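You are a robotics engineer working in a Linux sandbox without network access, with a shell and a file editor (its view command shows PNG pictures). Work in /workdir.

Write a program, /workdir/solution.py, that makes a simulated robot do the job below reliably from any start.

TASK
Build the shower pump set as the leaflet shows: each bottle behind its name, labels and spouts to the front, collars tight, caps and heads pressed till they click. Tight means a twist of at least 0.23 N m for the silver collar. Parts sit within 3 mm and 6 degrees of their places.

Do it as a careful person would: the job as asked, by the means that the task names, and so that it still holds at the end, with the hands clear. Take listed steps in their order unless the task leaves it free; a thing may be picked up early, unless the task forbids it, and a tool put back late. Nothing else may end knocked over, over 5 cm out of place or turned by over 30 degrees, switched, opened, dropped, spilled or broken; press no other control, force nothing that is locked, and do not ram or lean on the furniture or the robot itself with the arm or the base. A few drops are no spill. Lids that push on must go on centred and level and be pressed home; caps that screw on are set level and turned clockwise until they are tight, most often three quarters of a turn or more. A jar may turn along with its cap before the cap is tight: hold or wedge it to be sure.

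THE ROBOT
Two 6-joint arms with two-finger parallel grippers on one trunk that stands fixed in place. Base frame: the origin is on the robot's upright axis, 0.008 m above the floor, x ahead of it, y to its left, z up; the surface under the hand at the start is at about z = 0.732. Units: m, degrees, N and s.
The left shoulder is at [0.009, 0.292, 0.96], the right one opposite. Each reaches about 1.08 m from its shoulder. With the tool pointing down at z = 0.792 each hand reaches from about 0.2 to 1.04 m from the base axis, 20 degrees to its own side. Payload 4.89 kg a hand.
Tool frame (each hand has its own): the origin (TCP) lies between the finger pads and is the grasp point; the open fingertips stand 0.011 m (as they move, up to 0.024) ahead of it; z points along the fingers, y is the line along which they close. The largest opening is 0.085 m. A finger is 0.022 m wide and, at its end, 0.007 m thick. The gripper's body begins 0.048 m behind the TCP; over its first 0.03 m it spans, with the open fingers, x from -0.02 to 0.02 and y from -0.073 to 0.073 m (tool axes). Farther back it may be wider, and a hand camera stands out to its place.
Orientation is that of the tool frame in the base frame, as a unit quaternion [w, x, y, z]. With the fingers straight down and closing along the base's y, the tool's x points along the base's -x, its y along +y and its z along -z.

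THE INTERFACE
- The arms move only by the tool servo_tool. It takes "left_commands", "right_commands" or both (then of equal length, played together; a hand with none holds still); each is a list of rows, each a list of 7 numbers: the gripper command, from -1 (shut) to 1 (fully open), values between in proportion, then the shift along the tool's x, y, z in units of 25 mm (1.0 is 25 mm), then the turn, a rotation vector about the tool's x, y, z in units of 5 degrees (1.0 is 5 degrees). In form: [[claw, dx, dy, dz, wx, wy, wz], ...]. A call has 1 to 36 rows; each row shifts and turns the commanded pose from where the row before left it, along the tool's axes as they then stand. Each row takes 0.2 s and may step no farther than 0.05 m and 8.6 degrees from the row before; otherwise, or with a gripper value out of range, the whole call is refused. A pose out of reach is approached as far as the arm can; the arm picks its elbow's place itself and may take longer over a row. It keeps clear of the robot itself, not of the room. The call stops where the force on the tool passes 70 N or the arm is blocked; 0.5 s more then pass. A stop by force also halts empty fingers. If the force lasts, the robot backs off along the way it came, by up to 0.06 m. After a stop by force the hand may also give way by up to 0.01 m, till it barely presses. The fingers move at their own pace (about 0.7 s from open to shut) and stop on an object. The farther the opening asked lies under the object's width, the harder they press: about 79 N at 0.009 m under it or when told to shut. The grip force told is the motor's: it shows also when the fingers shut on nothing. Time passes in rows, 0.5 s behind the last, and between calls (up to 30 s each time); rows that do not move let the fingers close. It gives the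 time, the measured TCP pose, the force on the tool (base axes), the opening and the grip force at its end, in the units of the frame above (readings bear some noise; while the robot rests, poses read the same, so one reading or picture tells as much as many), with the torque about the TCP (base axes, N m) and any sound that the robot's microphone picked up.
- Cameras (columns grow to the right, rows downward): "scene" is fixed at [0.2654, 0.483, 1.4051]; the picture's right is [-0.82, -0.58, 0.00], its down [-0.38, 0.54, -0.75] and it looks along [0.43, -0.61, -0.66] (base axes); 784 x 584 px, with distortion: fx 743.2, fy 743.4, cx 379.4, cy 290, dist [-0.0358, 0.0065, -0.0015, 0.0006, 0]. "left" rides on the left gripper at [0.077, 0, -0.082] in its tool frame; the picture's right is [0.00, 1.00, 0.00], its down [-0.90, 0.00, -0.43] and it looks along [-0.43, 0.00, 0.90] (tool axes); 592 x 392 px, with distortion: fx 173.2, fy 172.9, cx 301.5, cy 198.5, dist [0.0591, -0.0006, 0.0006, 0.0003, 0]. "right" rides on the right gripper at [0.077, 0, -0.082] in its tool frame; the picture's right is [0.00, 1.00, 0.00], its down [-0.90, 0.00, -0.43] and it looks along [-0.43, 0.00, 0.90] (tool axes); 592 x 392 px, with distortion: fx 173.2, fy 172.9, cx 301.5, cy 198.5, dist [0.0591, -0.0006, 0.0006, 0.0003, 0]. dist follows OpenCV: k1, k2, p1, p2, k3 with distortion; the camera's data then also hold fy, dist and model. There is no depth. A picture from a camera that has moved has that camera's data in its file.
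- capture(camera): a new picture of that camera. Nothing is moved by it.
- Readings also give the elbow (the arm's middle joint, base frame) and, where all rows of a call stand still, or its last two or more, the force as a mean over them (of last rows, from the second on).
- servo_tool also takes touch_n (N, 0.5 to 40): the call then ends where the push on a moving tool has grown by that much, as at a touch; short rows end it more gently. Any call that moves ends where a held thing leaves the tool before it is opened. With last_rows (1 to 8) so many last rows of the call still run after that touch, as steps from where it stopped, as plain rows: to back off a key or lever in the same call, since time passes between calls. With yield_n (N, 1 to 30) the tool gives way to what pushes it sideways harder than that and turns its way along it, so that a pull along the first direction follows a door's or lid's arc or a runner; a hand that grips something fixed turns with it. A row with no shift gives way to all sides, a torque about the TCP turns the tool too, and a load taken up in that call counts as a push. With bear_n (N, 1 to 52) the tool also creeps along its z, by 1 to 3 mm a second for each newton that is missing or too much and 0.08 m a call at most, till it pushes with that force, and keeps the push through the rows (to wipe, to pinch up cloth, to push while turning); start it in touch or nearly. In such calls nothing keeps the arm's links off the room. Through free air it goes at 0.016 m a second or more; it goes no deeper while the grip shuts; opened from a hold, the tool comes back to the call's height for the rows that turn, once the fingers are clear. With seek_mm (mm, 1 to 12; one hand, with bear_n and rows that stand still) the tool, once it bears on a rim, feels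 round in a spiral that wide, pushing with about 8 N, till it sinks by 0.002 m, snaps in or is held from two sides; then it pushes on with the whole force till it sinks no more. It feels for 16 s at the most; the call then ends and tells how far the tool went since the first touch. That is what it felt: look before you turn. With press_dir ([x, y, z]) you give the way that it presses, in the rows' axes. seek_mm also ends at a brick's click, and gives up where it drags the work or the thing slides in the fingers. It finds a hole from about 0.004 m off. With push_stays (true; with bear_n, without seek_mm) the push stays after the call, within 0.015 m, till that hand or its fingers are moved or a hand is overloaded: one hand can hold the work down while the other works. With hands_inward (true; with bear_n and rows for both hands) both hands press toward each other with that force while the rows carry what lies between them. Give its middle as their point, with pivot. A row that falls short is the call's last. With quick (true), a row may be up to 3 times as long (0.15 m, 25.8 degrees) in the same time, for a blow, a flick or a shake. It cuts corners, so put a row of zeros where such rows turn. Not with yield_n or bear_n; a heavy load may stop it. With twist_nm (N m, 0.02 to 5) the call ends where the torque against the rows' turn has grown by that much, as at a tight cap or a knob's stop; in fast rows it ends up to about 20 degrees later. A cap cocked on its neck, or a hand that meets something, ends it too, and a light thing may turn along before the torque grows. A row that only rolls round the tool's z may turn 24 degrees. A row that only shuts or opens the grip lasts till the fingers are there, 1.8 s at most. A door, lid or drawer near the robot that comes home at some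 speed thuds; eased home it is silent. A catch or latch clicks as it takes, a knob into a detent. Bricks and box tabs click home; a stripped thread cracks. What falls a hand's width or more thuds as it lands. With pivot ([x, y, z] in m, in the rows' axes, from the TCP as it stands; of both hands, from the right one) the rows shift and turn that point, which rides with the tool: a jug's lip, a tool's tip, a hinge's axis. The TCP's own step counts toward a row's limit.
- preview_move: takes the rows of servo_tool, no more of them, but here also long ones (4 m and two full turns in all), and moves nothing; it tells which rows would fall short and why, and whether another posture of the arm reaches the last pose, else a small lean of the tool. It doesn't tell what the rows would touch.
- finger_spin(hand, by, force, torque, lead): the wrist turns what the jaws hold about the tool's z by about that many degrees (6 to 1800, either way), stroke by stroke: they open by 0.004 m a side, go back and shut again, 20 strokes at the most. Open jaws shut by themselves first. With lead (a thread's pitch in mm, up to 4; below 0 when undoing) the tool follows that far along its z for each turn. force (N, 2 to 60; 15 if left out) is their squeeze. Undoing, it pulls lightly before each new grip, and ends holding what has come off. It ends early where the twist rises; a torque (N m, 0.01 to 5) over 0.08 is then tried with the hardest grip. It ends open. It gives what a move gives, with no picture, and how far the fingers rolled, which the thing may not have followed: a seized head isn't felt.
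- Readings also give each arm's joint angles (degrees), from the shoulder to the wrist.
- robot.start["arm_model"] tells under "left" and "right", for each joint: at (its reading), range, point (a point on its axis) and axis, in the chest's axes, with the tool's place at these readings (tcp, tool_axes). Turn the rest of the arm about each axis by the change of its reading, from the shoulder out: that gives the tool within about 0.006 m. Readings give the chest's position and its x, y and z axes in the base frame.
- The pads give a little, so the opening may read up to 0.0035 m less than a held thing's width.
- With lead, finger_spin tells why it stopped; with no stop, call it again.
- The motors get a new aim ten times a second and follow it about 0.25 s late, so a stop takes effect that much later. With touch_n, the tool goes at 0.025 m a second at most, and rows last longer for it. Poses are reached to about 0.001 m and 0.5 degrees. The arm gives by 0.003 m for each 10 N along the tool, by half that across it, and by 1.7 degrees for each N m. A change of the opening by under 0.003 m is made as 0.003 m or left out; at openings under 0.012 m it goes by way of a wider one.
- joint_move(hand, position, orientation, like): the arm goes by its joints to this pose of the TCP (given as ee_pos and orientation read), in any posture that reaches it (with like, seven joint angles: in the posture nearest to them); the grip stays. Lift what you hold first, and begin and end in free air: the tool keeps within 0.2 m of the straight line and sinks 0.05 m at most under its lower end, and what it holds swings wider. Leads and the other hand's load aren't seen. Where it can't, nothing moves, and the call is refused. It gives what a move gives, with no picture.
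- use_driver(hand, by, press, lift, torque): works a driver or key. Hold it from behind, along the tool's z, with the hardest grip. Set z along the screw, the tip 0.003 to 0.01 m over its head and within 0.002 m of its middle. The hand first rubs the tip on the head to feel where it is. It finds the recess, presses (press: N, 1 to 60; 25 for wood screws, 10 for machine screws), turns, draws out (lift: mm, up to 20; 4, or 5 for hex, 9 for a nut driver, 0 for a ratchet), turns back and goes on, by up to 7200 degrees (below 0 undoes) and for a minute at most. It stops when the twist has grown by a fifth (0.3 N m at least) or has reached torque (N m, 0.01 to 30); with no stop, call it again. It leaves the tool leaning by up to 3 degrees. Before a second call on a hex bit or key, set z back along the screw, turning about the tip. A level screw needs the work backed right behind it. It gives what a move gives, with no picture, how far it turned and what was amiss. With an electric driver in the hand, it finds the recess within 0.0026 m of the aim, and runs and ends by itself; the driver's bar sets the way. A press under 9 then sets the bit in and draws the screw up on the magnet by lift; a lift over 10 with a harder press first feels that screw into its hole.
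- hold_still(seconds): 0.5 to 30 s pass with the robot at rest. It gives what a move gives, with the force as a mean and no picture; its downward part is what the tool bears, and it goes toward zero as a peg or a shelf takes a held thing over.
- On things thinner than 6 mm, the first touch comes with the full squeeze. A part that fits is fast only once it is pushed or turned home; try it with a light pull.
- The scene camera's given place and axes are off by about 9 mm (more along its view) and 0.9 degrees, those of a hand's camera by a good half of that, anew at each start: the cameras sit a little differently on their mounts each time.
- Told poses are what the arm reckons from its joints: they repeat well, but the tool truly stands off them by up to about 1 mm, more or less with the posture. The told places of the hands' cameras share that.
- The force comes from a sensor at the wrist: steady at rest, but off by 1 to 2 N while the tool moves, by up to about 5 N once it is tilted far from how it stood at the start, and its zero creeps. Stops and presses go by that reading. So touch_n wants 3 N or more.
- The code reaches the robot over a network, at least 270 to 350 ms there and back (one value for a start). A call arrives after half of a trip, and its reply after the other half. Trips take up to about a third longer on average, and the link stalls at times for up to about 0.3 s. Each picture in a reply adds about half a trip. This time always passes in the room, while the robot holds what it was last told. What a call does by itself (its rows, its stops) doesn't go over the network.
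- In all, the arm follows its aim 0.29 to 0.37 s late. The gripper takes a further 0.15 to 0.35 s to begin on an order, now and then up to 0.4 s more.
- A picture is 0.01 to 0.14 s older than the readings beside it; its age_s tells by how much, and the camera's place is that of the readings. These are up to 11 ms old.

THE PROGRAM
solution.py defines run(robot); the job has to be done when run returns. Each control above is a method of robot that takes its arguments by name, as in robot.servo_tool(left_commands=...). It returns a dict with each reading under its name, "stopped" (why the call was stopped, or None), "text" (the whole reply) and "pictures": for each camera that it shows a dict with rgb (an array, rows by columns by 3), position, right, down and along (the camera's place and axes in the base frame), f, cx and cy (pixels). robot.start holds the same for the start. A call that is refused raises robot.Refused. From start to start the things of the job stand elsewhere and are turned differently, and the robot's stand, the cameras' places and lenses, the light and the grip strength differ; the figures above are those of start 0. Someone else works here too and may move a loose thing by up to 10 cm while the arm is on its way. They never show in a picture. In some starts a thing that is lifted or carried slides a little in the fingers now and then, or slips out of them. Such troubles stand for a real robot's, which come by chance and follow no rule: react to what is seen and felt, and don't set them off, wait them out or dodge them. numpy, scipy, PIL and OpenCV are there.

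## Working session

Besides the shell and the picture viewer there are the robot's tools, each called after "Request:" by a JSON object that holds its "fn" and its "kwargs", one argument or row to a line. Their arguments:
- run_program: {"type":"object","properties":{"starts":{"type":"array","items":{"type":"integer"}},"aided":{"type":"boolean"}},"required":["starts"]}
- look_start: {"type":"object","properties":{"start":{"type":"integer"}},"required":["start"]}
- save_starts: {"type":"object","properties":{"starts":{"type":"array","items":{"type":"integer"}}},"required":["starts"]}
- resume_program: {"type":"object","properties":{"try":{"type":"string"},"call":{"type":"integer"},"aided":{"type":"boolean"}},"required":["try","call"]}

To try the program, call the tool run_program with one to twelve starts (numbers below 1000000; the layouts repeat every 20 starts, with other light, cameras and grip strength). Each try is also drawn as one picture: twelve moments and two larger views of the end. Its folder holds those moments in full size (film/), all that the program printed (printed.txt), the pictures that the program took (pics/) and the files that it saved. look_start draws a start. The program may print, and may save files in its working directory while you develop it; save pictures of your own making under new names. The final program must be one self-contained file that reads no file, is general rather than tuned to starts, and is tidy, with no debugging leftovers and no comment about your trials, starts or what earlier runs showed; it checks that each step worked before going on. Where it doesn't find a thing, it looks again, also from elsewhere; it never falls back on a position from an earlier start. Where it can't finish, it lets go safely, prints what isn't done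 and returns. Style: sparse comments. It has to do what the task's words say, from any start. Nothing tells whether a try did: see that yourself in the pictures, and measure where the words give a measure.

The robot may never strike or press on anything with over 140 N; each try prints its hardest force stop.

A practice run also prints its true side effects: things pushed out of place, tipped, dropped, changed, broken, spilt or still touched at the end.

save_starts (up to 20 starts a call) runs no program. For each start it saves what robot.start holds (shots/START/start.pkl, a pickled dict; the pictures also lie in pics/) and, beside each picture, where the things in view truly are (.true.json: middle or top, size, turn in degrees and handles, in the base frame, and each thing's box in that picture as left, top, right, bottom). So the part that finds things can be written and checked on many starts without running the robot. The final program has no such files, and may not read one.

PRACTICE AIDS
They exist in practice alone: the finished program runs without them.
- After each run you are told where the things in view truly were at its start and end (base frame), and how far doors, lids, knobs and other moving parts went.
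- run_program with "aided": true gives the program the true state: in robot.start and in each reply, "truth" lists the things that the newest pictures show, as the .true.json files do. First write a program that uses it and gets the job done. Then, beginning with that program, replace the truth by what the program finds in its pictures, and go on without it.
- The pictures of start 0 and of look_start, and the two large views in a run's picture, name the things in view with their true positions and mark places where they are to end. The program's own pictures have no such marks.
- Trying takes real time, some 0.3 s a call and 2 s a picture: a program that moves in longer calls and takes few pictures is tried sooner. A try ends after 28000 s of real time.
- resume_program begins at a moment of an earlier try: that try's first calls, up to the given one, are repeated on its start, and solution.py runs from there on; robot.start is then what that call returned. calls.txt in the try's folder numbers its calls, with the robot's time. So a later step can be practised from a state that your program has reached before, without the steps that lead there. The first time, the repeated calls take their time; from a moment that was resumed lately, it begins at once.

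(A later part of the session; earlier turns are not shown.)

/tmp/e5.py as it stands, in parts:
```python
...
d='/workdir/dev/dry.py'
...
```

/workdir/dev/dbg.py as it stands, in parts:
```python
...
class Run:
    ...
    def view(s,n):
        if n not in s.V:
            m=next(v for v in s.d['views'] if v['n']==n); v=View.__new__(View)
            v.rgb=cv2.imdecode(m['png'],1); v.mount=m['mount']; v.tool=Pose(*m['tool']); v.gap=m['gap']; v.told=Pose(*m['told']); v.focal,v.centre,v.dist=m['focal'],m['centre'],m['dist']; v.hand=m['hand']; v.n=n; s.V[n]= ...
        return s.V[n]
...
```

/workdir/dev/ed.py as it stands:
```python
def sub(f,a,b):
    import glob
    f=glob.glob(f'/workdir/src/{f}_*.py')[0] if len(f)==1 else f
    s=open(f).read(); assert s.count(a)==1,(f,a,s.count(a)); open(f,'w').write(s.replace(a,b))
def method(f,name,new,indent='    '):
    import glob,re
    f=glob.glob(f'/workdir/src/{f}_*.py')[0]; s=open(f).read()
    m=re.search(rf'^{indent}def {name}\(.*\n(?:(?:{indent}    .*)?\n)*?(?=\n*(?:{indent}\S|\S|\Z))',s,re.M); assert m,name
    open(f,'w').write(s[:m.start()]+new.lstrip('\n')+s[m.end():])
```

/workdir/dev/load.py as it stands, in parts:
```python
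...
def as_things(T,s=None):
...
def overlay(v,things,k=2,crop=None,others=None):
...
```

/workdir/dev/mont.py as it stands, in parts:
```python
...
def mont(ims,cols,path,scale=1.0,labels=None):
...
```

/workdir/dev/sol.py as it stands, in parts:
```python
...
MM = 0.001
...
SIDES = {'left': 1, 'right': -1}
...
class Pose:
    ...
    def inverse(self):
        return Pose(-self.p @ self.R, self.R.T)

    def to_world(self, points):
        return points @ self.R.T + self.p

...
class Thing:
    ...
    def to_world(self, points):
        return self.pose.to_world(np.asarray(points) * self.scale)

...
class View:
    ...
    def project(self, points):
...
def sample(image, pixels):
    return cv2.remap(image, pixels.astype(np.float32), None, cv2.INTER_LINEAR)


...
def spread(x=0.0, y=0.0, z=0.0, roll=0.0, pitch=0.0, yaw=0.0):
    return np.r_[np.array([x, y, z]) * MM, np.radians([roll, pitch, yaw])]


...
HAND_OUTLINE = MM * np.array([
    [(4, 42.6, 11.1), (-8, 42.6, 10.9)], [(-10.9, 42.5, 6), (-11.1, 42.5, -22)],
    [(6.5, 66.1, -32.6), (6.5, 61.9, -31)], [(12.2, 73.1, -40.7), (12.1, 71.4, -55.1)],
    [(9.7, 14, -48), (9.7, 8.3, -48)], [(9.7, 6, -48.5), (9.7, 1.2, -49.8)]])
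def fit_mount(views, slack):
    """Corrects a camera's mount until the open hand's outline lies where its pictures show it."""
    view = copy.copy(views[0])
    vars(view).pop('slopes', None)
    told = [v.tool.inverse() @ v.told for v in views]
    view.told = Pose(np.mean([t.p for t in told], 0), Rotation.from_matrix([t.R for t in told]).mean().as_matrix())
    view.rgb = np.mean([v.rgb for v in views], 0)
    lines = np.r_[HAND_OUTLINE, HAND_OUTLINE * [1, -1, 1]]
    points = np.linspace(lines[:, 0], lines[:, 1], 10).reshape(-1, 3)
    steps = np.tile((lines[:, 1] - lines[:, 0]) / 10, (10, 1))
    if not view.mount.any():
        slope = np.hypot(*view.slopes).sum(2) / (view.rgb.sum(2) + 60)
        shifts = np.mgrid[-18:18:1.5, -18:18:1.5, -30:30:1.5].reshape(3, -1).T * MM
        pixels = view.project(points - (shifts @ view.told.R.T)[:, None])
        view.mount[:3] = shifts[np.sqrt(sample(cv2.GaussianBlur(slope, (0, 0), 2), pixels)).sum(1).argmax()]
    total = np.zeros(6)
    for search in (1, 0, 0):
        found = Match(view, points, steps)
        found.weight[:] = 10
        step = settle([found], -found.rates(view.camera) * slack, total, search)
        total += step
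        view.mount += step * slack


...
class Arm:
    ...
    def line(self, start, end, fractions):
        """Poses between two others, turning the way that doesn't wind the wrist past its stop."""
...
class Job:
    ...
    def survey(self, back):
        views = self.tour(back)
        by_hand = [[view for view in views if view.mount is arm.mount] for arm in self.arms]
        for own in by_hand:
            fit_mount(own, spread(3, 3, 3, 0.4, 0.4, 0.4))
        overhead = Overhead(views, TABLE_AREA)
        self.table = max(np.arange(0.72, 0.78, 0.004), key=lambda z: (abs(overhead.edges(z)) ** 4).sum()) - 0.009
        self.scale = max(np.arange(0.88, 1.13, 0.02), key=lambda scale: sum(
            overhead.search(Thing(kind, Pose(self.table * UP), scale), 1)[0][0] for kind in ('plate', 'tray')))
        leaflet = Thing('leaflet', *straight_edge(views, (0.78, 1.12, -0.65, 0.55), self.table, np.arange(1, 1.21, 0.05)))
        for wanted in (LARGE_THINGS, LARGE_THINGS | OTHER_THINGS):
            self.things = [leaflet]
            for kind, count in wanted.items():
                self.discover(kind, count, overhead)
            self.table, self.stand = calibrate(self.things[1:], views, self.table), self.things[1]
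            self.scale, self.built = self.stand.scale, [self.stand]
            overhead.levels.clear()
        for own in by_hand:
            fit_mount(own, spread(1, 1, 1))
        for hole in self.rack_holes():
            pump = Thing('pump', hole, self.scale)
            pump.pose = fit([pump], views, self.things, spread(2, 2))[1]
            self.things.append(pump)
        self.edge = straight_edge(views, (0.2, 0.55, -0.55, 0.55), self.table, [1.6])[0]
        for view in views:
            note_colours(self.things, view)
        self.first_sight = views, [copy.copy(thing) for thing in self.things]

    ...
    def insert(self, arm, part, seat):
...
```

Request:
{"fn": "run_program", "kwargs": {
  "starts": [100,101,102,103,104,105,106,107,108,109,110,111],
  "aided": true
}}

```text
start 100: the program ran to its end; ended at 193 s after 74 calls; force stops 0; side effects: none; picture: runs/025_start100/film.png
truly, at the start (base frame, m): pump stand middle [0.683, -0.176, 0.8], turned -97.0 degrees; black drip tray middle [0.54, -0.152, 0.74], turned -97.0 degrees; drip grate middle [0.442, -0.187, 0.744], turned 110.0 degrees; shampoo refill bottle middle [0.758, 0.195, 0.795], turned -87.0 degrees; white pump middle [0.736, -0.392, 0.823], turned -115.0 degrees; conditioner refill bottle middle [0.761, -0.009, 0.795], turned -94.0 degrees; white pump middle [0.717, -0.434, 0.823], turned -115.0 degrees; body wash refill bottle middle [0.76, 0.1, 0.795], turned -128.0 degrees; white pump middle [0.698, -0.475, 0.823], turned -115.0 degrees; bamboo top plate middle [0.516, 0.093, 0.737], turned 120.0 degrees; silver collar middle [0.696, 0.015, 0.74], turned -84.0 degrees; black pump head middle [0.567, -0.339, 0.742], turned -56.0 degrees;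 silver collar middle [0.644, 0.051, 0.74], turned -96.0 degrees; black pump head middle [0.543, -0.393, 0.742], turned -89.0 degrees; silver collar middle [0.672, 0.119, 0.74], turned 11.0 degrees; black pump head middle [0.582, -0.473, 0.742], turned -129.0 degrees
truly, at the end (base frame, m): pump stand middle [0.683, -0.176, 0.8], turned -97.0 degrees; black drip tray middle [0.54, -0.152, 0.74], turned -97.0 degrees; drip grate middle [0.442, -0.187, 0.744], turned 110.0 degrees; shampoo refill bottle middle [0.758, 0.195, 0.795], turned -87.0 degrees; white pump middle [0.736, -0.392, 0.823], turned -115.0 degrees; conditioner refill bottle middle [0.761, -0.009, 0.795], turned -94.0 degrees; white pump middle [0.717, -0.434, 0.823], turned -115.0 degrees; body wash refill bottle middle [0.76, 0.1, 0.795], turned -128.0 degrees; white pump middle [0.698, -0.475, 0.823], turned -115.0 degrees; bamboo top plate middle [0.516, 0.093, 0.737], turned 120.0 degrees; silver collar middle [0.696, 0.015, 0.74], turned -84.0 degrees; black pump head middle [0.567, -0.339, 0.742], turned -56.0 degrees; silver collar middle [0.644, 0.051, 0.74], turned -96.0 degrees; black pump head middle [0.543, -0.393, 0.742], turned -89.0 degrees; silver collar middle [0.672, 0.119, 0.74], turned 11.0 degrees; black pump head middle [0.582, -0.473, 0.742], turned -129.0 degrees
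@18 (0.0,) Trying again: a stand was not found.
@36 (0.03,) Trying again: a stand was not found.
@54 (0.06,) Trying again: a stand was not found.
@72 (0.09,) Stopped: a stand was not found. Not fitted: tray 1, grate 1, bottle 1, bottle 2, bottle 3, plate 1, cap 1, cap 2, pump 1, pump 2, pump 3, collar 1, collar 2, collar 3, head 1, head 2, head 3

start 101: the program ran to its end; ended at 327 s after 128 calls; force stops 0; side effects: none; picture: runs/025_start101/film.png
truly, at the start (base frame, m): pump stand middle [0.817, -0.066, 0.812], turned -76.0 degrees; black drip tray middle [0.649, 0.008, 0.754], turned 92.0 degrees; drip grate middle [0.645, -0.263, 0.757], turned -95.0 degrees; shampoo refill bottle middle [0.795, 0.324, 0.806], turned -120.0 degrees; white pump middle [0.912, -0.281, 0.834], turned -83.0 degrees; conditioner refill bottle middle [0.831, 0.137, 0.806], turned -77.0 degrees; white pump middle [0.917, -0.325, 0.834], turned -83.0 degrees; body wash refill bottle middle [0.832, 0.247, 0.806], turned -71.0 degrees; white pump middle [0.922, -0.369, 0.834], turned -83.0 degrees; bamboo top plate middle [0.92, 0.164, 0.75], turned 95.0 degrees; silver collar middle [0.753, 0.116, 0.753], turned -82.0 degrees; black pump head middle [0.82, -0.241, 0.755], turned -84.0 degrees; silver collar middle [0.667, 0.163, 0.753], turned -83.0 degrees; black pump head middle [0.726, -0.283, 0.755], turned -70.0 degrees; silver collar middle [0.621, 0.231, 0.753], turned 19.0 degrees; black pump head middle [0.767, -0.355, 0.755], turned -100.0 degrees
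truly, at the end (base frame, m): pump stand middle [0.817, -0.066, 0.812], turned -76.0 degrees; black drip tray middle [0.649, 0.008, 0.754], turned 92.0 degrees; drip grate middle [0.645, -0.263, 0.757], turned -95.0 degrees; shampoo refill bottle middle [0.795, 0.324, 0.806], turned -120.0 degrees; white pump middle [0.912, -0.281, 0.834], turned -83.0 degrees; conditioner refill bottle middle [0.831, 0.137, 0.806], turned -77.0 degrees; white pump middle [0.917, -0.325, 0.834], turned -83.0 degrees; body wash refill bottle middle [0.832, 0.247, 0.806], turned -71.0 degrees; white pump middle [0.922, -0.369, 0.834], turned -83.0 degrees; bamboo top plate middle [0.92, 0.164, 0.75], turned 95.0 degrees; silver collar middle [0.753, 0.116, 0.753], turned -82.0 degrees; black pump head middle [0.82, -0.241, 0.755], turned -84.0 degrees; silver collar middle [0.667, 0.163, 0.753], turned -83.0 degrees; black pump head middle [0.726, -0.283, 0.755], turned -70.0 degrees; silver collar middle [0.621, 0.231, 0.753], turned 19.0 degrees; black pump head middle [0.767, -0.355, 0.755], turned -100.0 degrees
@18 (0.0,) Trying again: a stand was not found.
@36 (0.03,) Trying again: a plate was not found.
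@54 (0.06,) Trying again: a stand was not found.
@72 (0.09,) Trying again: a stand was not found.
@90 (0.0,) Trying again: a plate was not found.
@108 (0.03,) Trying again: a grate was not found.
@126 (0.06,) Stopped: a stand was not found. Not fitted: tray 1, grate 1, bottle 1, bottle 2, bottle 3, plate 1, cap 1, cap 2, pump 1, pump 2, pump 3, collar 1, collar 2, collar 3, head 1, head 2, head 3

start 102: the program ran to its end; ended at 443 s after 149 calls; force stops 0; side effects: none; picture: runs/025_start102/film.png
truly, at the start (base frame, m): pump stand middle [0.783, 0.115, 0.821], turned 9.0 degrees; black drip tray middle [0.531, -0.15, 0.759], turned -155.0 degrees; drip grate middle [0.663, -0.327, 0.763], turned 5.0 degrees; shampoo refill bottle middle [0.831, 0.37, 0.815], turned -87.0 degrees; white pump middle [0.875, -0.096, 0.844], turned -81.0 degrees; conditioner refill bottle middle [0.809, 0.253, 0.815], turned -102.0 degrees; white pump middle [0.882, -0.143, 0.844], turned -81.0 degrees; body wash refill bottle middle [0.75, 0.354, 0.815], turned 31.0 degrees; white pump middle [0.89, -0.189, 0.844], turned -81.0 degrees; bamboo top plate middle [0.492, 0.15, 0.755], turned -134.0 degrees; silver collar middle [0.718, 0.268, 0.758], turned 142.0 degrees; black pump head middle [0.639, -0.036, 0.76], turned -117.0 degrees; silver collar middle [0.658, 0.295, 0.758], turned -168.0 degrees; black pump head middle [0.725, -0.122, 0.76], turned -59.0 degrees; silver collar middle [0.592, 0.32, 0.758], turned -102.0 degrees; black pump head middle [0.673, -0.24, 0.76], turned -100.0 degrees
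truly, at the end (base frame, m): pump stand middle [0.515, -0.221, 0.821], turned 54.0 degrees; black drip tray middle [0.545, -0.244, 0.774], turned 54.0 degrees; drip grate middle [0.546, -0.244, 0.781], turned 54.0 degrees; shampoo refill bottle middle [0.448, -0.252, 0.829], turned 54.0 degrees; white pump middle [0.875, -0.096, 0.844], turned -81.0 degrees; conditioner refill bottle middle [0.487, -0.201, 0.829], turned 54.0 degrees; white pump middle [0.882, -0.143, 0.844], turned -81.0 degrees; body wash refill bottle middle [0.372, 0.074, 0.785], turned -137.0 degrees; white pump middle [0.89, -0.189, 0.844], turned -81.0 degrees; bamboo top plate middle [0.493, 0.151, 0.755], turned -134.0 degrees; silver collar middle [0.718, 0.268, 0.758], turned 142.0 degrees; black pump head middle [0.639, -0.036, 0.76], turned -117.0 degrees; silver collar middle [0.658, 0.295, 0.758], turned -168.0 degrees; black pump head middle [0.725, -0.122, 0.76], turned -59.0 degrees; silver collar middle [0.592, 0.32, 0.758], turned -102.0 degrees; black pump head middle [0.673, -0.24, 0.76], turned -100.0 degrees
@112 ('bottle', 2) Trying again: the part slipped out.
@133 ('bottle', 2) Trying again: the hand met something on its way to the bottle.
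@138 ('bottle', 2) Trying again: the hand met something on its way to the bottle.
@143 ('bottle', 2) Trying again: the hand met something on its way to the bottle.
@148 ('bottle', 2) Stopped: the hand met something on its way to the bottle. Not fitted: bottle 3, plate 1, cap 1, cap 2, pump 1, pump 2, pump 3, collar 1, collar 2, collar 3, head 1, head 2, head 3

start 103: the program ran to its end; ended at 2361 s after 850 calls; force stops 0; side effects: ps head3 on the floor; picture: runs/025_start103/film.png
truly, at the start (base frame, m): pump stand middle [0.847, 0.115, 0.817], turned 96.0 degrees; black drip tray middle [0.535, 0.153, 0.755], turned 28.0 degrees; drip grate middle [0.592, -0.009, 0.758], turned -111.0 degrees; shampoo refill bottle middle [0.835, 0.487, 0.811], turned -96.0 degrees; white pump middle [0.882, -0.094, 0.84], turned -95.0 degrees; conditioner refill bottle middle [0.816, 0.297, 0.811], turned -139.0 degrees; white pump middle [0.878, -0.141, 0.84], turned -95.0 degrees; body wash refill bottle middle [0.808, 0.388, 0.811], turned 134.0 degrees; white pump middle [0.874, -0.188, 0.84], turned -95.0 degrees; bamboo top plate middle [0.577, 0.403, 0.751], turned 99.0 degrees; silver collar middle [0.707, 0.248, 0.754], turned -76.0 degrees; black pump head middle [0.73, 0.036, 0.756], turned -65.0 degrees; silver collar middle [0.663, 0.317, 0.754], turned -88.0 degrees; black pump head middle [0.746, -0.047, 0.756], turned -121.0 degrees; silver collar middle [0.694, 0.458, 0.754], turned -63.0 degrees; black pump head middle [0.677, -0.176, 0.756], turned -81.0 degrees
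truly, at the end (base frame, m): pump stand middle [0.59, 0.05, 0.817], turned 96.0 degrees; black drip tray middle [0.628, 0.054, 0.769], turned 95.0 degrees; drip grate middle [0.628, 0.054, 0.777], turned 95.0 degrees; shampoo refill bottle middle [0.562, -0.018, 0.825], turned 96.0 degrees; white pump middle [0.555, 0.046, 0.853], turned 61.0 degrees; conditioner refill bottle middle [0.556, 0.046, 0.825], turned 96.0 degrees; white pump middle [0.548, 0.111, 0.853], turned -17.0 degrees; body wash refill bottle middle [0.549, 0.111, 0.825], turned 94.0 degrees; white pump middle [0.562, -0.018, 0.853], turned -143.0 degrees; bamboo top plate middle [0.555, 0.047, 0.871], turned -84.0 degrees; silver collar middle [0.562, -0.018, 0.888], turned 7.0 degrees; black pump head middle [0.581, -0.017, 0.931], turned 95.0 degrees; silver collar middle [0.549, 0.111, 0.888], turned 100.0 degrees; black pump head middle [0.573, 0.048, 0.93], turned 95.0 degrees; silver collar middle [0.556, 0.046, 0.888], turned -4.0 degrees; black pump head middle [0.014, -0.302, 0.016], turned 54.0 degrees
@213 ('pump', 1) Trying again: the part slipped out.
@316 ('collar', 1) Trying again: the part slipped out.
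@380 ('collar', 2) Trying again: the part slipped out.
@518 ('head', 1) Trying again: the head has moved.
@545 ('head', 2) Trying again: the part slipped out.
@615 ('head', 2) Trying again: the part slipped out.
@638 ('head', 2) Trying again: the part slipped out.
Trying again: the head was not found.
Trying again: the head was not found.
Trying again: the head was not found.
Stopped: the head was not found. Not fitted: head 3

start 104: the program ran to its end; ended at 320 s after 137 calls; force stops 0; side effects: none; picture: runs/025_start104/film.png
truly, at the start (base frame, m): pump stand middle [0.746, -0.074, 0.807], turned -89.0 degrees; black drip tray middle [0.545, -0.105, 0.744], turned -33.0 degrees; drip grate middle [0.493, -0.279, 0.748], turned 19.0 degrees; shampoo refill bottle middle [0.813, 0.315, 0.801], turned -70.0 degrees; white pump middle [0.811, -0.271, 0.831], turned -94.0 degrees; conditioner refill bottle middle [0.825, 0.109, 0.801], turned -107.0 degrees; white pump middle [0.807, -0.319, 0.831], turned -94.0 degrees; body wash refill bottle middle [0.806, 0.233, 0.801], turned -114.0 degrees; white pump middle [0.803, -0.366, 0.831], turned -94.0 degrees; bamboo top plate middle [0.543, 0.231, 0.741], turned -92.0 degrees; silver collar middle [0.752, 0.103, 0.744], turned -111.0 degrees; black pump head middle [0.694, -0.25, 0.746], turned 111.0 degrees; silver collar middle [0.608, 0.039, 0.744], turned -120.0 degrees; black pump head middle [0.667, -0.299, 0.746], turned -94.0 degrees; silver collar middle [0.655, 0.107, 0.744], turned 82.0 degrees; black pump head middle [0.634, -0.367, 0.746], turned 152.0 degrees
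truly, at the end (base frame, m): pump stand middle [0.746, -0.074, 0.807], turned -89.0 degrees; black drip tray middle [0.705, -0.075, 0.762], turned 91.0 degrees; drip grate middle [0.493, -0.279, 0.748], turned 19.0 degrees; shampoo refill bottle middle [0.813, 0.315, 0.801], turned -70.0 degrees; white pump middle [0.811, -0.271, 0.831], turned -94.0 degrees; conditioner refill bottle middle [0.825, 0.109, 0.801], turned -107.0 degrees; white pump middle [0.807, -0.319, 0.831], turned -94.0 degrees; body wash refill bottle middle [0.806, 0.233, 0.801], turned -114.0 degrees; white pump middle [0.803, -0.366, 0.831], turned -94.0 degrees; bamboo top plate middle [0.543, 0.231, 0.741], turned -92.0 degrees; silver collar middle [0.752, 0.103, 0.744], turned -111.0 degrees; black pump head middle [0.694, -0.25, 0.746], turned 111.0 degrees; silver collar middle [0.608, 0.039, 0.744], turned -120.0 degrees; black pump head middle [0.667, -0.299, 0.746], turned -94.0 degrees; silver collar middle [0.655, 0.107, 0.744], turned 82.0 degrees; black pump head middle [0.634, -0.367, 0.746], turned 152.0 degrees
@24 ('tray', 0) Trying again: the tray has moved.
@31 ('tray', 0) Trying again: the part slipped out.
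Trying again: the tray was not found.
Trying again: the tray was not found.
Trying again: the tray was not found.
Stopped: the tray was not found. Not fitted: tray 1, grate 1, bottle 1, bottle 2, bottle 3, plate 1, cap 1, cap 2, pump 1, pump 2, pump 3, collar 1, collar 2, collar 3, head 1, head 2, head 3

start 105: the program ran to its end; ended at 1645 s after 656 calls; force stops 0; side effects: none; picture: runs/025_start105/film.png
truly, at the start (base frame, m): pump stand middle [0.743, -0.001, 0.8], turned -85.0 degrees; black drip tray middle [0.537, 0.039, 0.743], turned 35.0 degrees; drip grate middle [0.863, -0.009, 0.746], turned 105.0 degrees; shampoo refill bottle middle [0.825, 0.261, 0.795], turned -82.0 degrees; white pump middle [0.858, -0.218, 0.822], turned -101.0 degrees; conditioner refill bottle middle [0.841, 0.171, 0.795], turned -60.0 degrees; white pump middle [0.849, -0.261, 0.822], turned -101.0 degrees; body wash refill bottle middle [0.74, 0.294, 0.795], turned -100.0 degrees; white pump middle [0.841, -0.304, 0.822], turned -101.0 degrees; bamboo top plate middle [0.511, 0.261, 0.739], turned 74.0 degrees; silver collar middle [0.753, 0.208, 0.742], turned 136.0 degrees; black pump head middle [0.642, -0.187, 0.744], turned -85.0 degrees; silver collar middle [0.671, 0.189, 0.742], turned -114.0 degrees; black pump head middle [0.725, -0.207, 0.744], turned -31.0 degrees; silver collar middle [0.656, 0.317, 0.742], turned -75.0 degrees; black pump head middle [0.743, -0.309, 0.744], turned -65.0 degrees
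truly, at the end (base frame, m): pump stand middle [0.695, 0.006, 0.8], turned -85.0 degrees; black drip tray middle [0.661, 0.002, 0.756], turned 95.0 degrees; drip grate middle [0.661, 0.003, 0.764], turned -85.0 degrees; shampoo refill bottle middle [0.723, 0.068, 0.808], turned -85.0 degrees; white pump middle [0.733, -0.052, 0.834], turned -61.0 degrees; conditioner refill bottle middle [0.727, 0.009, 0.808], turned -86.0 degrees; white pump middle [0.723, 0.068, 0.834], turned 178.0 degrees; body wash refill bottle middle [0.733, -0.052, 0.808], turned -87.0 degrees; white pump middle [0.727, 0.009, 0.834], turned -1.0 degrees; bamboo top plate middle [0.728, 0.009, 0.85], turned 95.0 degrees; silver collar middle [0.723, 0.068, 0.867], turned 47.0 degrees; black pump head middle [0.707, 0.067, 0.907], turned -86.0 degrees; silver collar middle [0.727, 0.009, 0.867], turned 120.0 degrees; black pump head middle [0.714, -0.054, 0.909], turned -85.0 degrees; silver collar middle [0.733, -0.052, 0.867], turned -142.0 degrees; black pump head middle [0.71, 0.008, 0.906], turned -85.0 degrees
@24 ('tray', 0) Trying again: the hand met something on its way to the tray.
@26 ('tray', 0) Trying again: the tray has moved.
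@410 ('head', 1) Trying again: the part slipped out.
@456 ('head', 2) Trying again: the part slipped out.
@508 ('head', 2) Trying again: the part slipped out.
Trying again: the head was not found.
Trying again: the head was not found.
Trying again: the head was not found.
Stopped: the head was not found. Not fitted: head 3

start 106: the program ran to its end; ended at 1599 s after 694 calls; force stops 0; side effects: none; picture: runs/025_start106/film.png
truly, at the start (base frame, m): pump stand middle [0.796, -0.121, 0.82], turned 179.0 degrees; black drip tray middle [0.591, -0.103, 0.759], turned 101.0 degrees; drip grate middle [0.59, -0.319, 0.762], turned -63.0 degrees; shampoo refill bottle middle [0.886, 0.315, 0.814], turned -56.0 degrees; white pump middle [0.802, -0.298, 0.843], turned -98.0 degrees; conditioner refill bottle middle [0.906, 0.076, 0.814], turned -111.0 degrees; white pump middle [0.796, -0.345, 0.843], turned -98.0 degrees; body wash refill bottle middle [0.914, 0.19, 0.814], turned -79.0 degrees; white pump middle [0.789, -0.391, 0.843], turned -98.0 degrees; bamboo top plate middle [0.616, 0.222, 0.755], turned -106.0 degrees; silver collar middle [0.817, 0.001, 0.758], turned 155.0 degrees; black pump head middle [0.733, -0.226, 0.76], turned -97.0 degrees; silver collar middle [0.722, 0.186, 0.758], turned -107.0 degrees; black pump head middle [0.708, -0.289, 0.76], turned -94.0 degrees; silver collar middle [0.784, 0.157, 0.758], turned 154.0 degrees; black pump head middle [0.704, -0.345, 0.76], turned -94.0 degrees
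truly, at the end (base frame, m): pump stand middle [0.608, -0.057, 0.82], turned 179.0 degrees; black drip tray middle [0.61, -0.02, 0.773], turned -1.0 degrees; drip grate middle [0.609, -0.021, 0.781], turned -1.0 degrees; shampoo refill bottle middle [0.672, -0.095, 0.829], turned 179.0 degrees; white pump middle [0.672, -0.094, 0.856], turned -102.0 degrees; conditioner refill bottle middle [0.607, -0.093, 0.829], turned 179.0 degrees; white pump middle [0.607, -0.093, 0.856], turned -126.0 degrees; body wash refill bottle middle [0.543, -0.092, 0.829], turned 179.0 degrees; white pump middle [0.543, -0.091, 0.856], turned -142.0 degrees; bamboo top plate middle [0.607, -0.093, 0.873], turned 179.0 degrees; silver collar middle [0.672, -0.095, 0.891], turned 128.0 degrees; black pump head middle [0.733, -0.226, 0.76], turned -97.0 degrees; silver collar middle [0.607, -0.093, 0.891], turned 71.0 degrees; black pump head middle [0.708, -0.289, 0.76], turned -94.0 degrees; silver collar middle [0.622, 0.147, 0.767], turned 90.0 degrees; black pump head middle [0.704, -0.345, 0.76], turned -94.0 degrees
@142 ('plate', 0) Trying again: the part slipped out.
@169 ('plate', 0) Trying again: the part slipped out.
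@240 ('cap', 1) Trying again: the part slipped out.
@447 ('collar', 2) Trying again: the part slipped out.
@532 ('collar', 2) Trying again: the collar does not go into its seat.
@616 ('collar', 2) Trying again: the collar does not go into its seat.
@631 ('collar', 2) Trying again: the part slipped out.
@652 ('collar', 2) Trying again: the part slipped out.
@693 ('collar', 2) Trying again: the stand cannot be reached.
@693 ('collar', 2) Trying again: the stand cannot be reached.
@693 ('collar', 2) Trying again: the stand cannot be reached.
@693 ('collar', 2) Stopped: the stand cannot be reached. Not fitted: collar 3, head 1, head 2, head 3

start 107: the program ran to its end; ended at 1206 s after 469 calls; force stops 0; side effects: none; picture: runs/025_start107/film.png
truly, at the start (base frame, m): pump stand middle [0.85, -0.064, 0.804], turned -165.0 degrees; black drip tray middle [0.664, -0.062, 0.747], turned -95.0 degrees; drip grate middle [0.551, -0.083, 0.75], turned -59.0 degrees; shampoo refill bottle middle [0.933, 0.248, 0.798], turned -123.0 degrees; white pump middle [0.84, -0.329, 0.825], turned -96.0 degrees; conditioner refill bottle middle [0.812, 0.084, 0.798], turned 138.0 degrees; white pump middle [0.835, -0.372, 0.825], turned -96.0 degrees; body wash refill bottle middle [0.894, 0.127, 0.798], turned 18.0 degrees; white pump middle [0.831, -0.415, 0.825], turned -96.0 degrees; bamboo top plate middle [0.545, 0.16, 0.744], turned 127.0 degrees; silver collar middle [0.722, 0.087, 0.746], turned -90.0 degrees; black pump head middle [0.686, -0.253, 0.748], turned -95.0 degrees; silver collar middle [0.713, 0.155, 0.746], turned -122.0 degrees; black pump head middle [0.687, -0.207, 0.748], turned -76.0 degrees; silver collar middle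 [0.755, 0.256, 0.746], turned -59.0 degrees; black pump head middle [0.664, -0.31, 0.748], turned -64.0 degrees
truly, at the end (base frame, m): pump stand middle [0.649, -0.056, 0.804], turned -165.0 degrees; black drip tray middle [0.641, -0.022, 0.76], turned -165.0 degrees; drip grate middle [0.641, -0.023, 0.768], turned -165.0 degrees; shampoo refill bottle middle [0.716, -0.072, 0.812], turned -165.0 degrees; white pump middle [0.717, -0.072, 0.837], turned 96.0 degrees; conditioner refill bottle middle [0.659, -0.087, 0.812], turned -165.0 degrees; white pump middle [0.659, -0.087, 0.837], turned 104.0 degrees; body wash refill bottle middle [0.601, -0.102, 0.812], turned -165.0 degrees; white pump middle [0.601, -0.102, 0.837], turned 96.0 degrees; bamboo top plate middle [0.658, -0.088, 0.853], turned -165.0 degrees; silver collar middle [0.716, -0.072, 0.869], turned -152.0 degrees; black pump head middle [0.597, -0.085, 0.908], turned -166.0 degrees; silver collar middle [0.659, -0.087, 0.869], turned 177.0 degrees; black pump head middle [0.654, -0.071, 0.908], turned -165.0 degrees; silver collar middle [0.601, -0.102, 0.869], turned -93.0 degrees; black pump head middle [0.712, -0.056, 0.908], turned -165.0 degrees
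@24 ('tray', 0) Trying again: the hand met something on its way to the tray.
@28 ('tray', 0) Trying again: the tray has moved.
@203 ('pump', 0) Trying again: the part slipped out.

start 108: the program ran to its end; ended at 1345 s after 524 calls; force stops 0; side effects: none; picture: runs/025_start108/film.png
truly, at the start (base frame, m): pump stand middle [0.74, -0.079, 0.795], turned -97.0 degrees; black drip tray middle [0.55, -0.096, 0.739], turned 18.0 degrees; drip grate middle [0.42, -0.229, 0.742], turned 2.0 degrees; shampoo refill bottle middle [0.799, 0.263, 0.79], turned -80.0 degrees; white pump middle [0.747, -0.274, 0.817], turned -96.0 degrees; conditioner refill bottle middle [0.747, 0.084, 0.79], turned -6.0 degrees; white pump middle [0.742, -0.317, 0.817], turned -96.0 degrees; body wash refill bottle middle [0.83, 0.186, 0.79], turned 166.0 degrees; white pump middle [0.738, -0.36, 0.817], turned -96.0 degrees; bamboo top plate middle [0.604, 0.149, 0.735], turned -102.0 degrees; silver collar middle [0.681, 0.089, 0.738], turned -84.0 degrees; black pump head middle [0.573, -0.195, 0.74], turned -124.0 degrees; silver collar middle [0.769, 0.186, 0.738], turned -27.0 degrees; black pump head middle [0.65, -0.245, 0.74], turned -57.0 degrees; silver collar middle [0.694, 0.218, 0.738], turned 57.0 degrees; black pump head middle [0.63, -0.378, 0.74], turned -176.0 degrees
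truly, at the end (base frame, m): pump stand middle [0.441, 0.005, 0.795], turned -97.0 degrees; black drip tray middle [0.406, 0.009, 0.752], turned 83.0 degrees; drip grate middle [0.407, 0.008, 0.759], turned -97.0 degrees; shampoo refill bottle middle [0.481, 0.061, 0.803], turned -97.0 degrees; white pump middle [0.747, -0.274, 0.817], turned -96.0 degrees; conditioner refill bottle middle [0.473, 0.002, 0.803], turned -98.0 degrees; white pump middle [0.742, -0.317, 0.817], turned -96.0 degrees; body wash refill bottle middle [0.465, -0.058, 0.803], turned -97.0 degrees; white pump middle [0.738, -0.36, 0.817], turned -96.0 degrees; bamboo top plate middle [0.472, 0.001, 0.845], turned -97.0 degrees; silver collar middle [0.681, 0.089, 0.738], turned -84.0 degrees; black pump head middle [0.573, -0.195, 0.74], turned -124.0 degrees; silver collar middle [0.769, 0.186, 0.738], turned -27.0 degrees; black pump head middle [0.65, -0.245, 0.74], turned -57.0 degrees; silver collar middle [0.694, 0.218, 0.738], turned 57.0 degrees; black pump head middle [0.637, -0.454, 0.74], turned -169.0 degrees
@194 ('cap', 1) Trying again: the part slipped out.
@249 ('cap', 1) Trying again: a pose was out of reach.
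@293 ('cap', 1) Trying again: the part slipped out.
Trying again: the cap was not found.
Trying again: the cap was not found.
Trying again: the cap was not found.
Stopped: the cap was not found. Not fitted: cap 2, pump 1, pump 2, pump 3, collar 1, collar 2, collar 3, head 1, head 2, head 3

start 109: the program ran to its end; ended at 793 s after 308 calls; force stops 0; side effects: none; picture: runs/025_start109/film.png
truly, at the start (base frame, m): pump stand middle [0.697, -0.039, 0.807], turned -137.0 degrees; black drip tray middle [0.497, -0.081, 0.752], turned -79.0 degrees; drip grate middle [0.419, -0.268, 0.755], turned -35.0 degrees; shampoo refill bottle middle [0.679, 0.336, 0.802], turned -178.0 degrees; white pump middle [0.769, -0.249, 0.828], turned -66.0 degrees; conditioner refill bottle middle [0.777, 0.152, 0.802], turned -69.0 degrees; white pump middle [0.786, -0.288, 0.828], turned -66.0 degrees; body wash refill bottle middle [0.695, 0.248, 0.802], turned -90.0 degrees; white pump middle [0.803, -0.326, 0.828], turned -66.0 degrees; bamboo top plate middle [0.433, 0.191, 0.748], turned -151.0 degrees; silver collar middle [0.522, 0.066, 0.751], turned -75.0 degrees; black pump head middle [0.582, -0.226, 0.753], turned -117.0 degrees; silver collar middle [0.677, 0.123, 0.751], turned -71.0 degrees; black pump head middle [0.669, -0.286, 0.753], turned -91.0 degrees; silver collar middle [0.631, 0.215, 0.751], turned -110.0 degrees; black pump head middle [0.676, -0.349, 0.753], turned -135.0 degrees
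truly, at the end (base frame, m): pump stand middle [0.697, -0.039, 0.807], turned -137.0 degrees; black drip tray middle [0.674, -0.015, 0.765], turned -137.0 degrees; drip grate middle [0.674, -0.016, 0.772], turned 43.0 degrees; shampoo refill bottle middle [0.762, -0.023, 0.815], turned -138.0 degrees; white pump middle [0.762, -0.023, 0.839], turned 132.0 degrees; conditioner refill bottle middle [0.719, -0.062, 0.815], turned -137.0 degrees; white pump middle [0.816, -0.19, 0.752], turned -156.0 degrees; body wash refill bottle middle [0.676, -0.102, 0.815], turned -137.0 degrees; white pump middle [0.719, -0.062, 0.839], turned 121.0 degrees; bamboo top plate middle [0.719, -0.062, 0.855], turned 43.0 degrees; silver collar middle [0.522, 0.066, 0.751], turned -75.0 degrees; black pump head middle [0.582, -0.226, 0.753], turned -117.0 degrees; silver collar middle [0.677, 0.123, 0.751], turned -71.0 degrees; black pump head middle [0.669, -0.286, 0.753], turned -91.0 degrees; silver collar middle [0.631, 0.215, 0.751], turned -110.0 degrees; black pump head middle [0.676, -0.349, 0.753], turned -135.0 degrees
@42 ('grate', 0) Trying again: the part slipped out.
@201 ('pump', 0) Trying again: the part slipped out.
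@241 ('pump', 1) Trying again: the part slipped out.
@260 ('pump', 1) Trying again: the part slipped out.
@279 ('pump', 1) Trying again: the part slipped out.
@307 ('pump', 2) Trying again: the pump cannot be reached.
@307 ('pump', 2) Trying again: the pump cannot be reached.
@307 ('pump', 2) Trying again: the pump cannot be reached.
@307 ('pump', 2) Stopped: the pump cannot be reached. Not fitted: pump 3, collar 1, collar 2, collar 3, head 1, head 2, head 3

start 110: the program ran to its end; ended at 676 s after 275 calls; force stops 0; side effects: none; picture: runs/025_start110/film.png
truly, at the start (base frame, m): pump stand middle [0.837, -0.095, 0.816], turned -74.0 degrees; black drip tray middle [0.566, -0.099, 0.758], turned 154.0 degrees; drip grate middle [0.642, -0.281, 0.761], turned 81.0 degrees; shampoo refill bottle middle [0.879, 0.29, 0.81], turned -107.0 degrees; white pump middle [0.847, -0.31, 0.838], turned -87.0 degrees; conditioner refill bottle middle [0.855, 0.107, 0.81], turned -98.0 degrees; white pump middle [0.85, -0.355, 0.838], turned -87.0 degrees; body wash refill bottle middle [0.82, 0.191, 0.81], turned -108.0 degrees; white pump middle [0.853, -0.399, 0.838], turned -87.0 degrees; bamboo top plate middle [0.575, 0.118, 0.754], turned -21.0 degrees; silver collar middle [0.699, 0.001, 0.757], turned 68.0 degrees; black pump head middle [0.751, -0.268, 0.759], turned -92.0 degrees; silver collar middle [0.748, 0.13, 0.757], turned -87.0 degrees; black pump head middle [0.76, -0.318, 0.759], turned -89.0 degrees; silver collar middle [0.778, 0.255, 0.757], turned -80.0 degrees; black pump head middle [0.744, -0.392, 0.759], turned -73.0 degrees
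truly, at the end (base frame, m): pump stand middle [0.56, -0.099, 0.816], turned -74.0 degrees; black drip tray middle [0.526, -0.109, 0.771], turned 106.0 degrees; drip grate middle [0.526, -0.109, 0.779], turned 106.0 degrees; shampoo refill bottle middle [0.574, -0.031, 0.824], turned -74.0 degrees; white pump middle [0.815, -0.316, 0.875], turned -15.0 degrees; conditioner refill bottle middle [0.592, -0.09, 0.824], turned -74.0 degrees; white pump middle [0.575, -0.03, 0.85], turned -163.0 degrees; body wash refill bottle middle [0.609, -0.149, 0.824], turned -73.0 degrees; white pump middle [0.779, -0.349, 0.762], turned 49.0 degrees; bamboo top plate middle [0.592, -0.09, 0.867], turned 106.0 degrees; silver collar middle [0.699, 0.001, 0.757], turned 68.0 degrees; black pump head middle [0.756, -0.248, 0.759], turned -160.0 degrees; silver collar middle [0.748, 0.13, 0.757], turned -87.0 degrees; black pump head middle [0.761, -0.353, 0.759], turned 64.0 degrees; silver collar middle [0.778, 0.255, 0.757], turned -80.0 degrees; black pump head middle [0.744, -0.392, 0.759], turned -73.0 degrees
@198 ('pump', 1) Trying again: the part slipped out.
@217 ('pump', 1) Trying again: the part slipped out.
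@262 ('pump', 1) Trying again: the part slipped out.
@274 ('pump', 1) Trying again: the pump cannot be reached.
@274 ('pump', 1) Trying again: the pump cannot be reached.
@274 ('pump', 1) Trying again: the pump cannot be reached.
@274 ('pump', 1) Stopped: the pump cannot be reached. Not fitted: pump 2, pump 3, collar 1, collar 2, collar 3, head 1, head 2, head 3

start 111: the program ran to its end; ended at 740 s after 306 calls; force stops 0; side effects: none; picture: runs/025_start111/film.png
truly, at the start (base frame, m): pump stand middle [0.666, 0.028, 0.813], turned -87.0 degrees; black drip tray middle [0.793, 0.013, 0.754], turned -97.0 degrees; drip grate middle [0.47, -0.286, 0.758], turned 51.0 degrees; shampoo refill bottle middle [0.794, 0.416, 0.808], turned -58.0 degrees; white pump middle [0.729, -0.177, 0.836], turned -72.0 degrees; conditioner refill bottle middle [0.762, 0.248, 0.808], turned -61.0 degrees; white pump middle [0.743, -0.22, 0.836], turned -72.0 degrees; body wash refill bottle middle [0.683, 0.345, 0.808], turned -34.0 degrees; white pump middle [0.756, -0.263, 0.836], turned -72.0 degrees; bamboo top plate middle [0.405, 0.303, 0.751], turned 50.0 degrees; silver collar middle [0.665, 0.245, 0.754], turned -94.0 degrees; black pump head middle [0.492, -0.072, 0.756], turned -103.0 degrees; silver collar middle [0.549, 0.243, 0.754], turned -65.0 degrees; black pump head middle [0.623, -0.186, 0.756], turned -68.0 degrees; silver collar middle [0.58, 0.322, 0.754], turned -99.0 degrees; black pump head middle [0.528, -0.128, 0.756], turned -67.0 degrees
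truly, at the end (base frame, m): pump stand middle [0.666, 0.028, 0.813], turned -87.0 degrees; black drip tray middle [0.63, 0.026, 0.768], turned -87.0 degrees; drip grate middle [0.631, 0.026, 0.776], turned 93.0 degrees; shampoo refill bottle middle [0.696, 0.091, 0.822], turned -87.0 degrees; white pump middle [0.729, -0.177, 0.836], turned -72.0 degrees; conditioner refill bottle middle [0.699, 0.029, 0.822], turned -86.0 degrees; white pump middle [0.743, -0.22, 0.836], turned -72.0 degrees; body wash refill bottle middle [0.703, -0.032, 0.822], turned -86.0 degrees; white pump middle [0.756, -0.263, 0.836], turned -72.0 degrees; bamboo top plate middle [0.699, 0.029, 0.865], turned 93.0 degrees; silver collar middle [0.665, 0.245, 0.754], turned -94.0 degrees; black pump head middle [0.492, -0.072, 0.756], turned -103.0 degrees; silver collar middle [0.549, 0.243, 0.754], turned -65.0 degrees; black pump head middle [0.623, -0.186, 0.756], turned -68.0 degrees; black pump head middle [0.528, -0.128, 0.756], turned -67.0 degrees; post cap middle [0.693, 0.14, 0.88], turned -133.0 degrees
@131 ('cap', 0) Trying again: the cap was not gripped.
@159 ('cap', 1) Trying again: the part slipped out.
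Trying again: the cap was not found.
Trying again: the cap was not found.
Trying again: the cap was not found.
Stopped: the cap was not found. Not fitted: cap 2, pump 1, pump 2, pump 3, collar 1, collar 2, collar 3, head 1, head 2, head 3
```

```bash
cd /workdir && cat > /tmp/t.py <<'EOF'
import sys; sys.path.insert(0,'/workdir/dev')
from dbg import *
np.set_printoptions(precision=1,suppress=True,linewidth=200); I=[]
for s in (100,101):
    R=Run(f'025_start{s}'); V=[R.view(v['n']) for v in R.d['views'][:12]]
    for h in SIDES:
        own=[v for v in V if v.hand==h]; own[0].mount[:]=0; fit_mount(own,spread(3,3,3,.4,.4,.4)); m=own[0].mount
        print(s,h,m[:3]*1e3,np.degrees(m[3:]),own[0].focal,own[0].centre,own[0].rgb.shape,(own[0].tool.inverse()@own[0].told).p*1e3)
        v=own[0]; im=np.mean([v.rgb for v in own],0).astype(np.uint8)
        for l in np.r_[HAND_OUTLINE,HAND_OUTLINE*[1,-1,1]]:
            a,b=v.project(v.tool.to_world(l)).round().astype(int); cv2.line(im,tuple(a),tuple(b),(255,0,0))
        T,_,_=as_things([t for t in R.d['truth'][v.n] if 'centre' in t],1.03)
        I+=[im[150:,100:500],overlay(v,T,1)[:242,100:500]]
mont(I,4,'pics/m.png')
EOF
OMP_NUM_THREADS=1 python /tmp/t.py
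```

```text
100 left [-15.8 -13.5 -25.1] [ 0.5 -0.2 -0.6] [173.2 172.9] [301. 198.] (392, 592, 3) [ 77.7  -0.3 -81. ]
100 right [-0.9  2.2 -3.6] [-0.8 -0.2 -0.1] [173.2 172.9] [301. 198.] (392, 592, 3) [ 76.4  -0.2 -80.7]
101 left [0.4 1.  5.6] [0.1 0.7 0.8] [173.2 172.9] [301. 198.] (392, 592, 3) [ 77.9  -0.3 -80.7]
101 right [-10.2 -19.  -11.3] [-1.4  0.5 -0.7] [173.2 172.9] [301. 198.] (392, 592, 3) [ 76.4   0.3 -80.6]
```

View /workdir/pics/m.png

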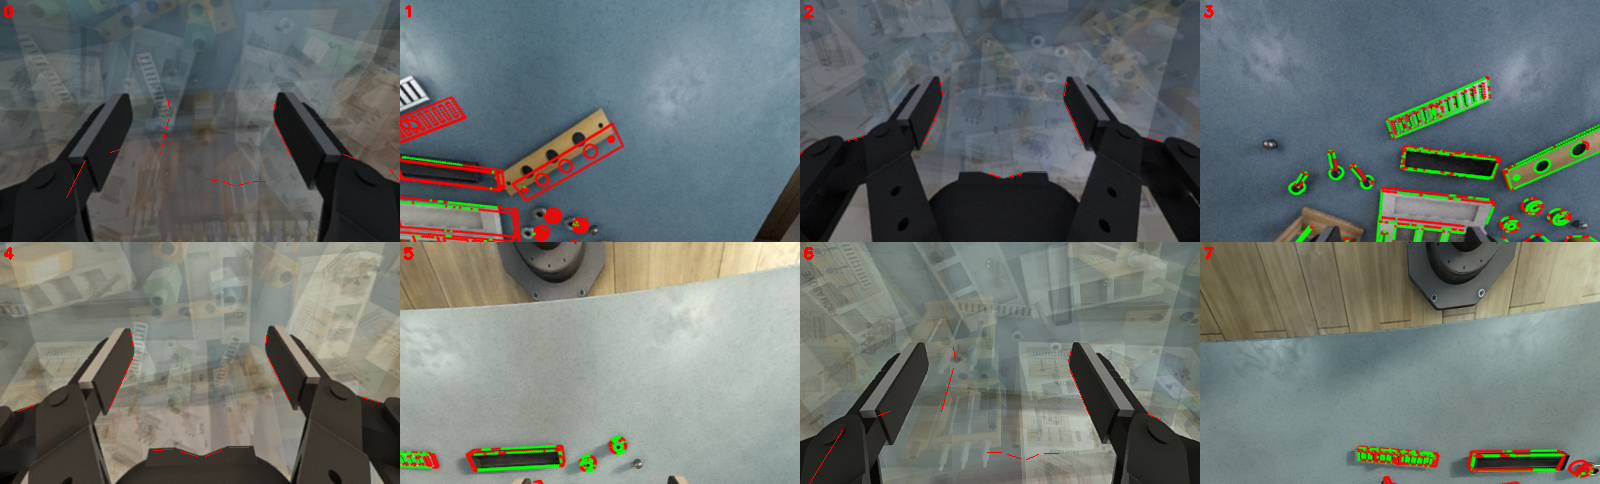

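```bash
cd /workdir && python - <<'EOF'
import sys; sys.path.insert(0,'/workdir/dev')
from ed import *
sub('b',"""        shifts = np.mgrid[-18:18:1.5, -18:18:1.5, -30:30:1.5].reshape(3, -1).T * MM
        pixels = view.project(points - (shifts @ view.told.R.T)[:, None])
        view.mount[:3] = shifts[np.sqrt(sample(cv2.GaussianBlur(slope, (0, 0), 2), pixels)).sum(1).argmax()]
""","""        shifts = np.mgrid[-21:22:1.75, -21:22:1.75, -35:36:1.75].reshape(3, -1).T * MM
        pixels = view.project(points - (shifts @ view.told.R.T)[:, None])
        by_side = np.sqrt(sample(cv2.GaussianBlur(slope, (0, 0), 2), pixels)).reshape(len(shifts), 10, 2, -1).mean(1)
        view.mount[:3] = shifts[(by_side.min(1) @ (2, 2, 1, 1, 0.5, 0.5)).argmax()]
""")
sub('e',"""        for own in by_hand:
            fit_mount(own, spread(3, 3, 3, 0.4, 0.4, 0.4))
""","""        for own in by_hand:
            own[0].mount[:] = 0
            fit_mount(own, spread(3, 3, 3, 0.4, 0.4, 0.4))
""")
EOF
cat > dev/t_mount.py <<'EOF'
from dbg import *
import os
np.set_printoptions(precision=1,suppress=True,linewidth=200)
def one(name):
    R=Run(name); V=[R.view(v['n']) for v in R.d['views'][:12]]; out=[]
    for h in SIDES:
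        own=[v for v in V if v.hand==h]; old=own[0].mount.copy(); own[0].mount[:]=0; fit_mount(own,spread(3,3,3,.4,.4,.4)); m=own[0].mount
        v=own[0]; im=np.mean([v.rgb for v in own],0).astype(np.uint8)
        for l in np.r_[HAND_OUTLINE,HAND_OUTLINE*[1,-1,1]]:
            a,b=v.project(v.tool.to_world(l)).round().astype(int); cv2.line(im,tuple(a),tuple(b),(255,0,0))
        out.append((name[9:]+h[0],m[:3]*1e3,np.linalg.norm(m[:3]-old[:3])*1e3,im[190:,60:540]))
    return out
if __name__=='__main__':
    import multiprocessing as mp; cv2.setNumThreads(1)
    N=sorted({d.split('start')[1]:os.path.basename(d) for p in ('019','021','022','025',*sys.argv[1:]) for d in glob.glob(f'runs/{p}_*')}.values())
    A=sum(mp.Pool(2).map(one,N,1),[]); M=np.array([a[1] for a in A]); print(len(A),'sd',M.std(0),M.min(0),M.max(0))
    A.sort(key=lambda a:-a[2]); print([(a[0],a[1],round(a[2],1)) for a in A[:5]]); mont([a[3] for a in A[:3]],3,'pics/m.png',labels=[a[0] for a in A[:3]])
EOF
OMP_NUM_THREADS=1 python dev/t_mount.py
```

```text
70 sd [3.  3.  6.4] [ -7.1  -5.7 -13.6] [ 6.2  6.8 15.7]
[('100l', array([-1.5, -1.1, 12.7]), np.float64(39.6)), ('101r', array([ 0.7, -5.7, 11.5]), np.float64(37.1)), ('51r', array([-0.2, -1.5,  5.1]), np.float64(0.6)), ('55r', array([ -1.7,  -3.8, -13.6]), np.float64(0.6)), ('44r', array([-3.2, -0.4, -8.8]), np.float64(0.5))]
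```

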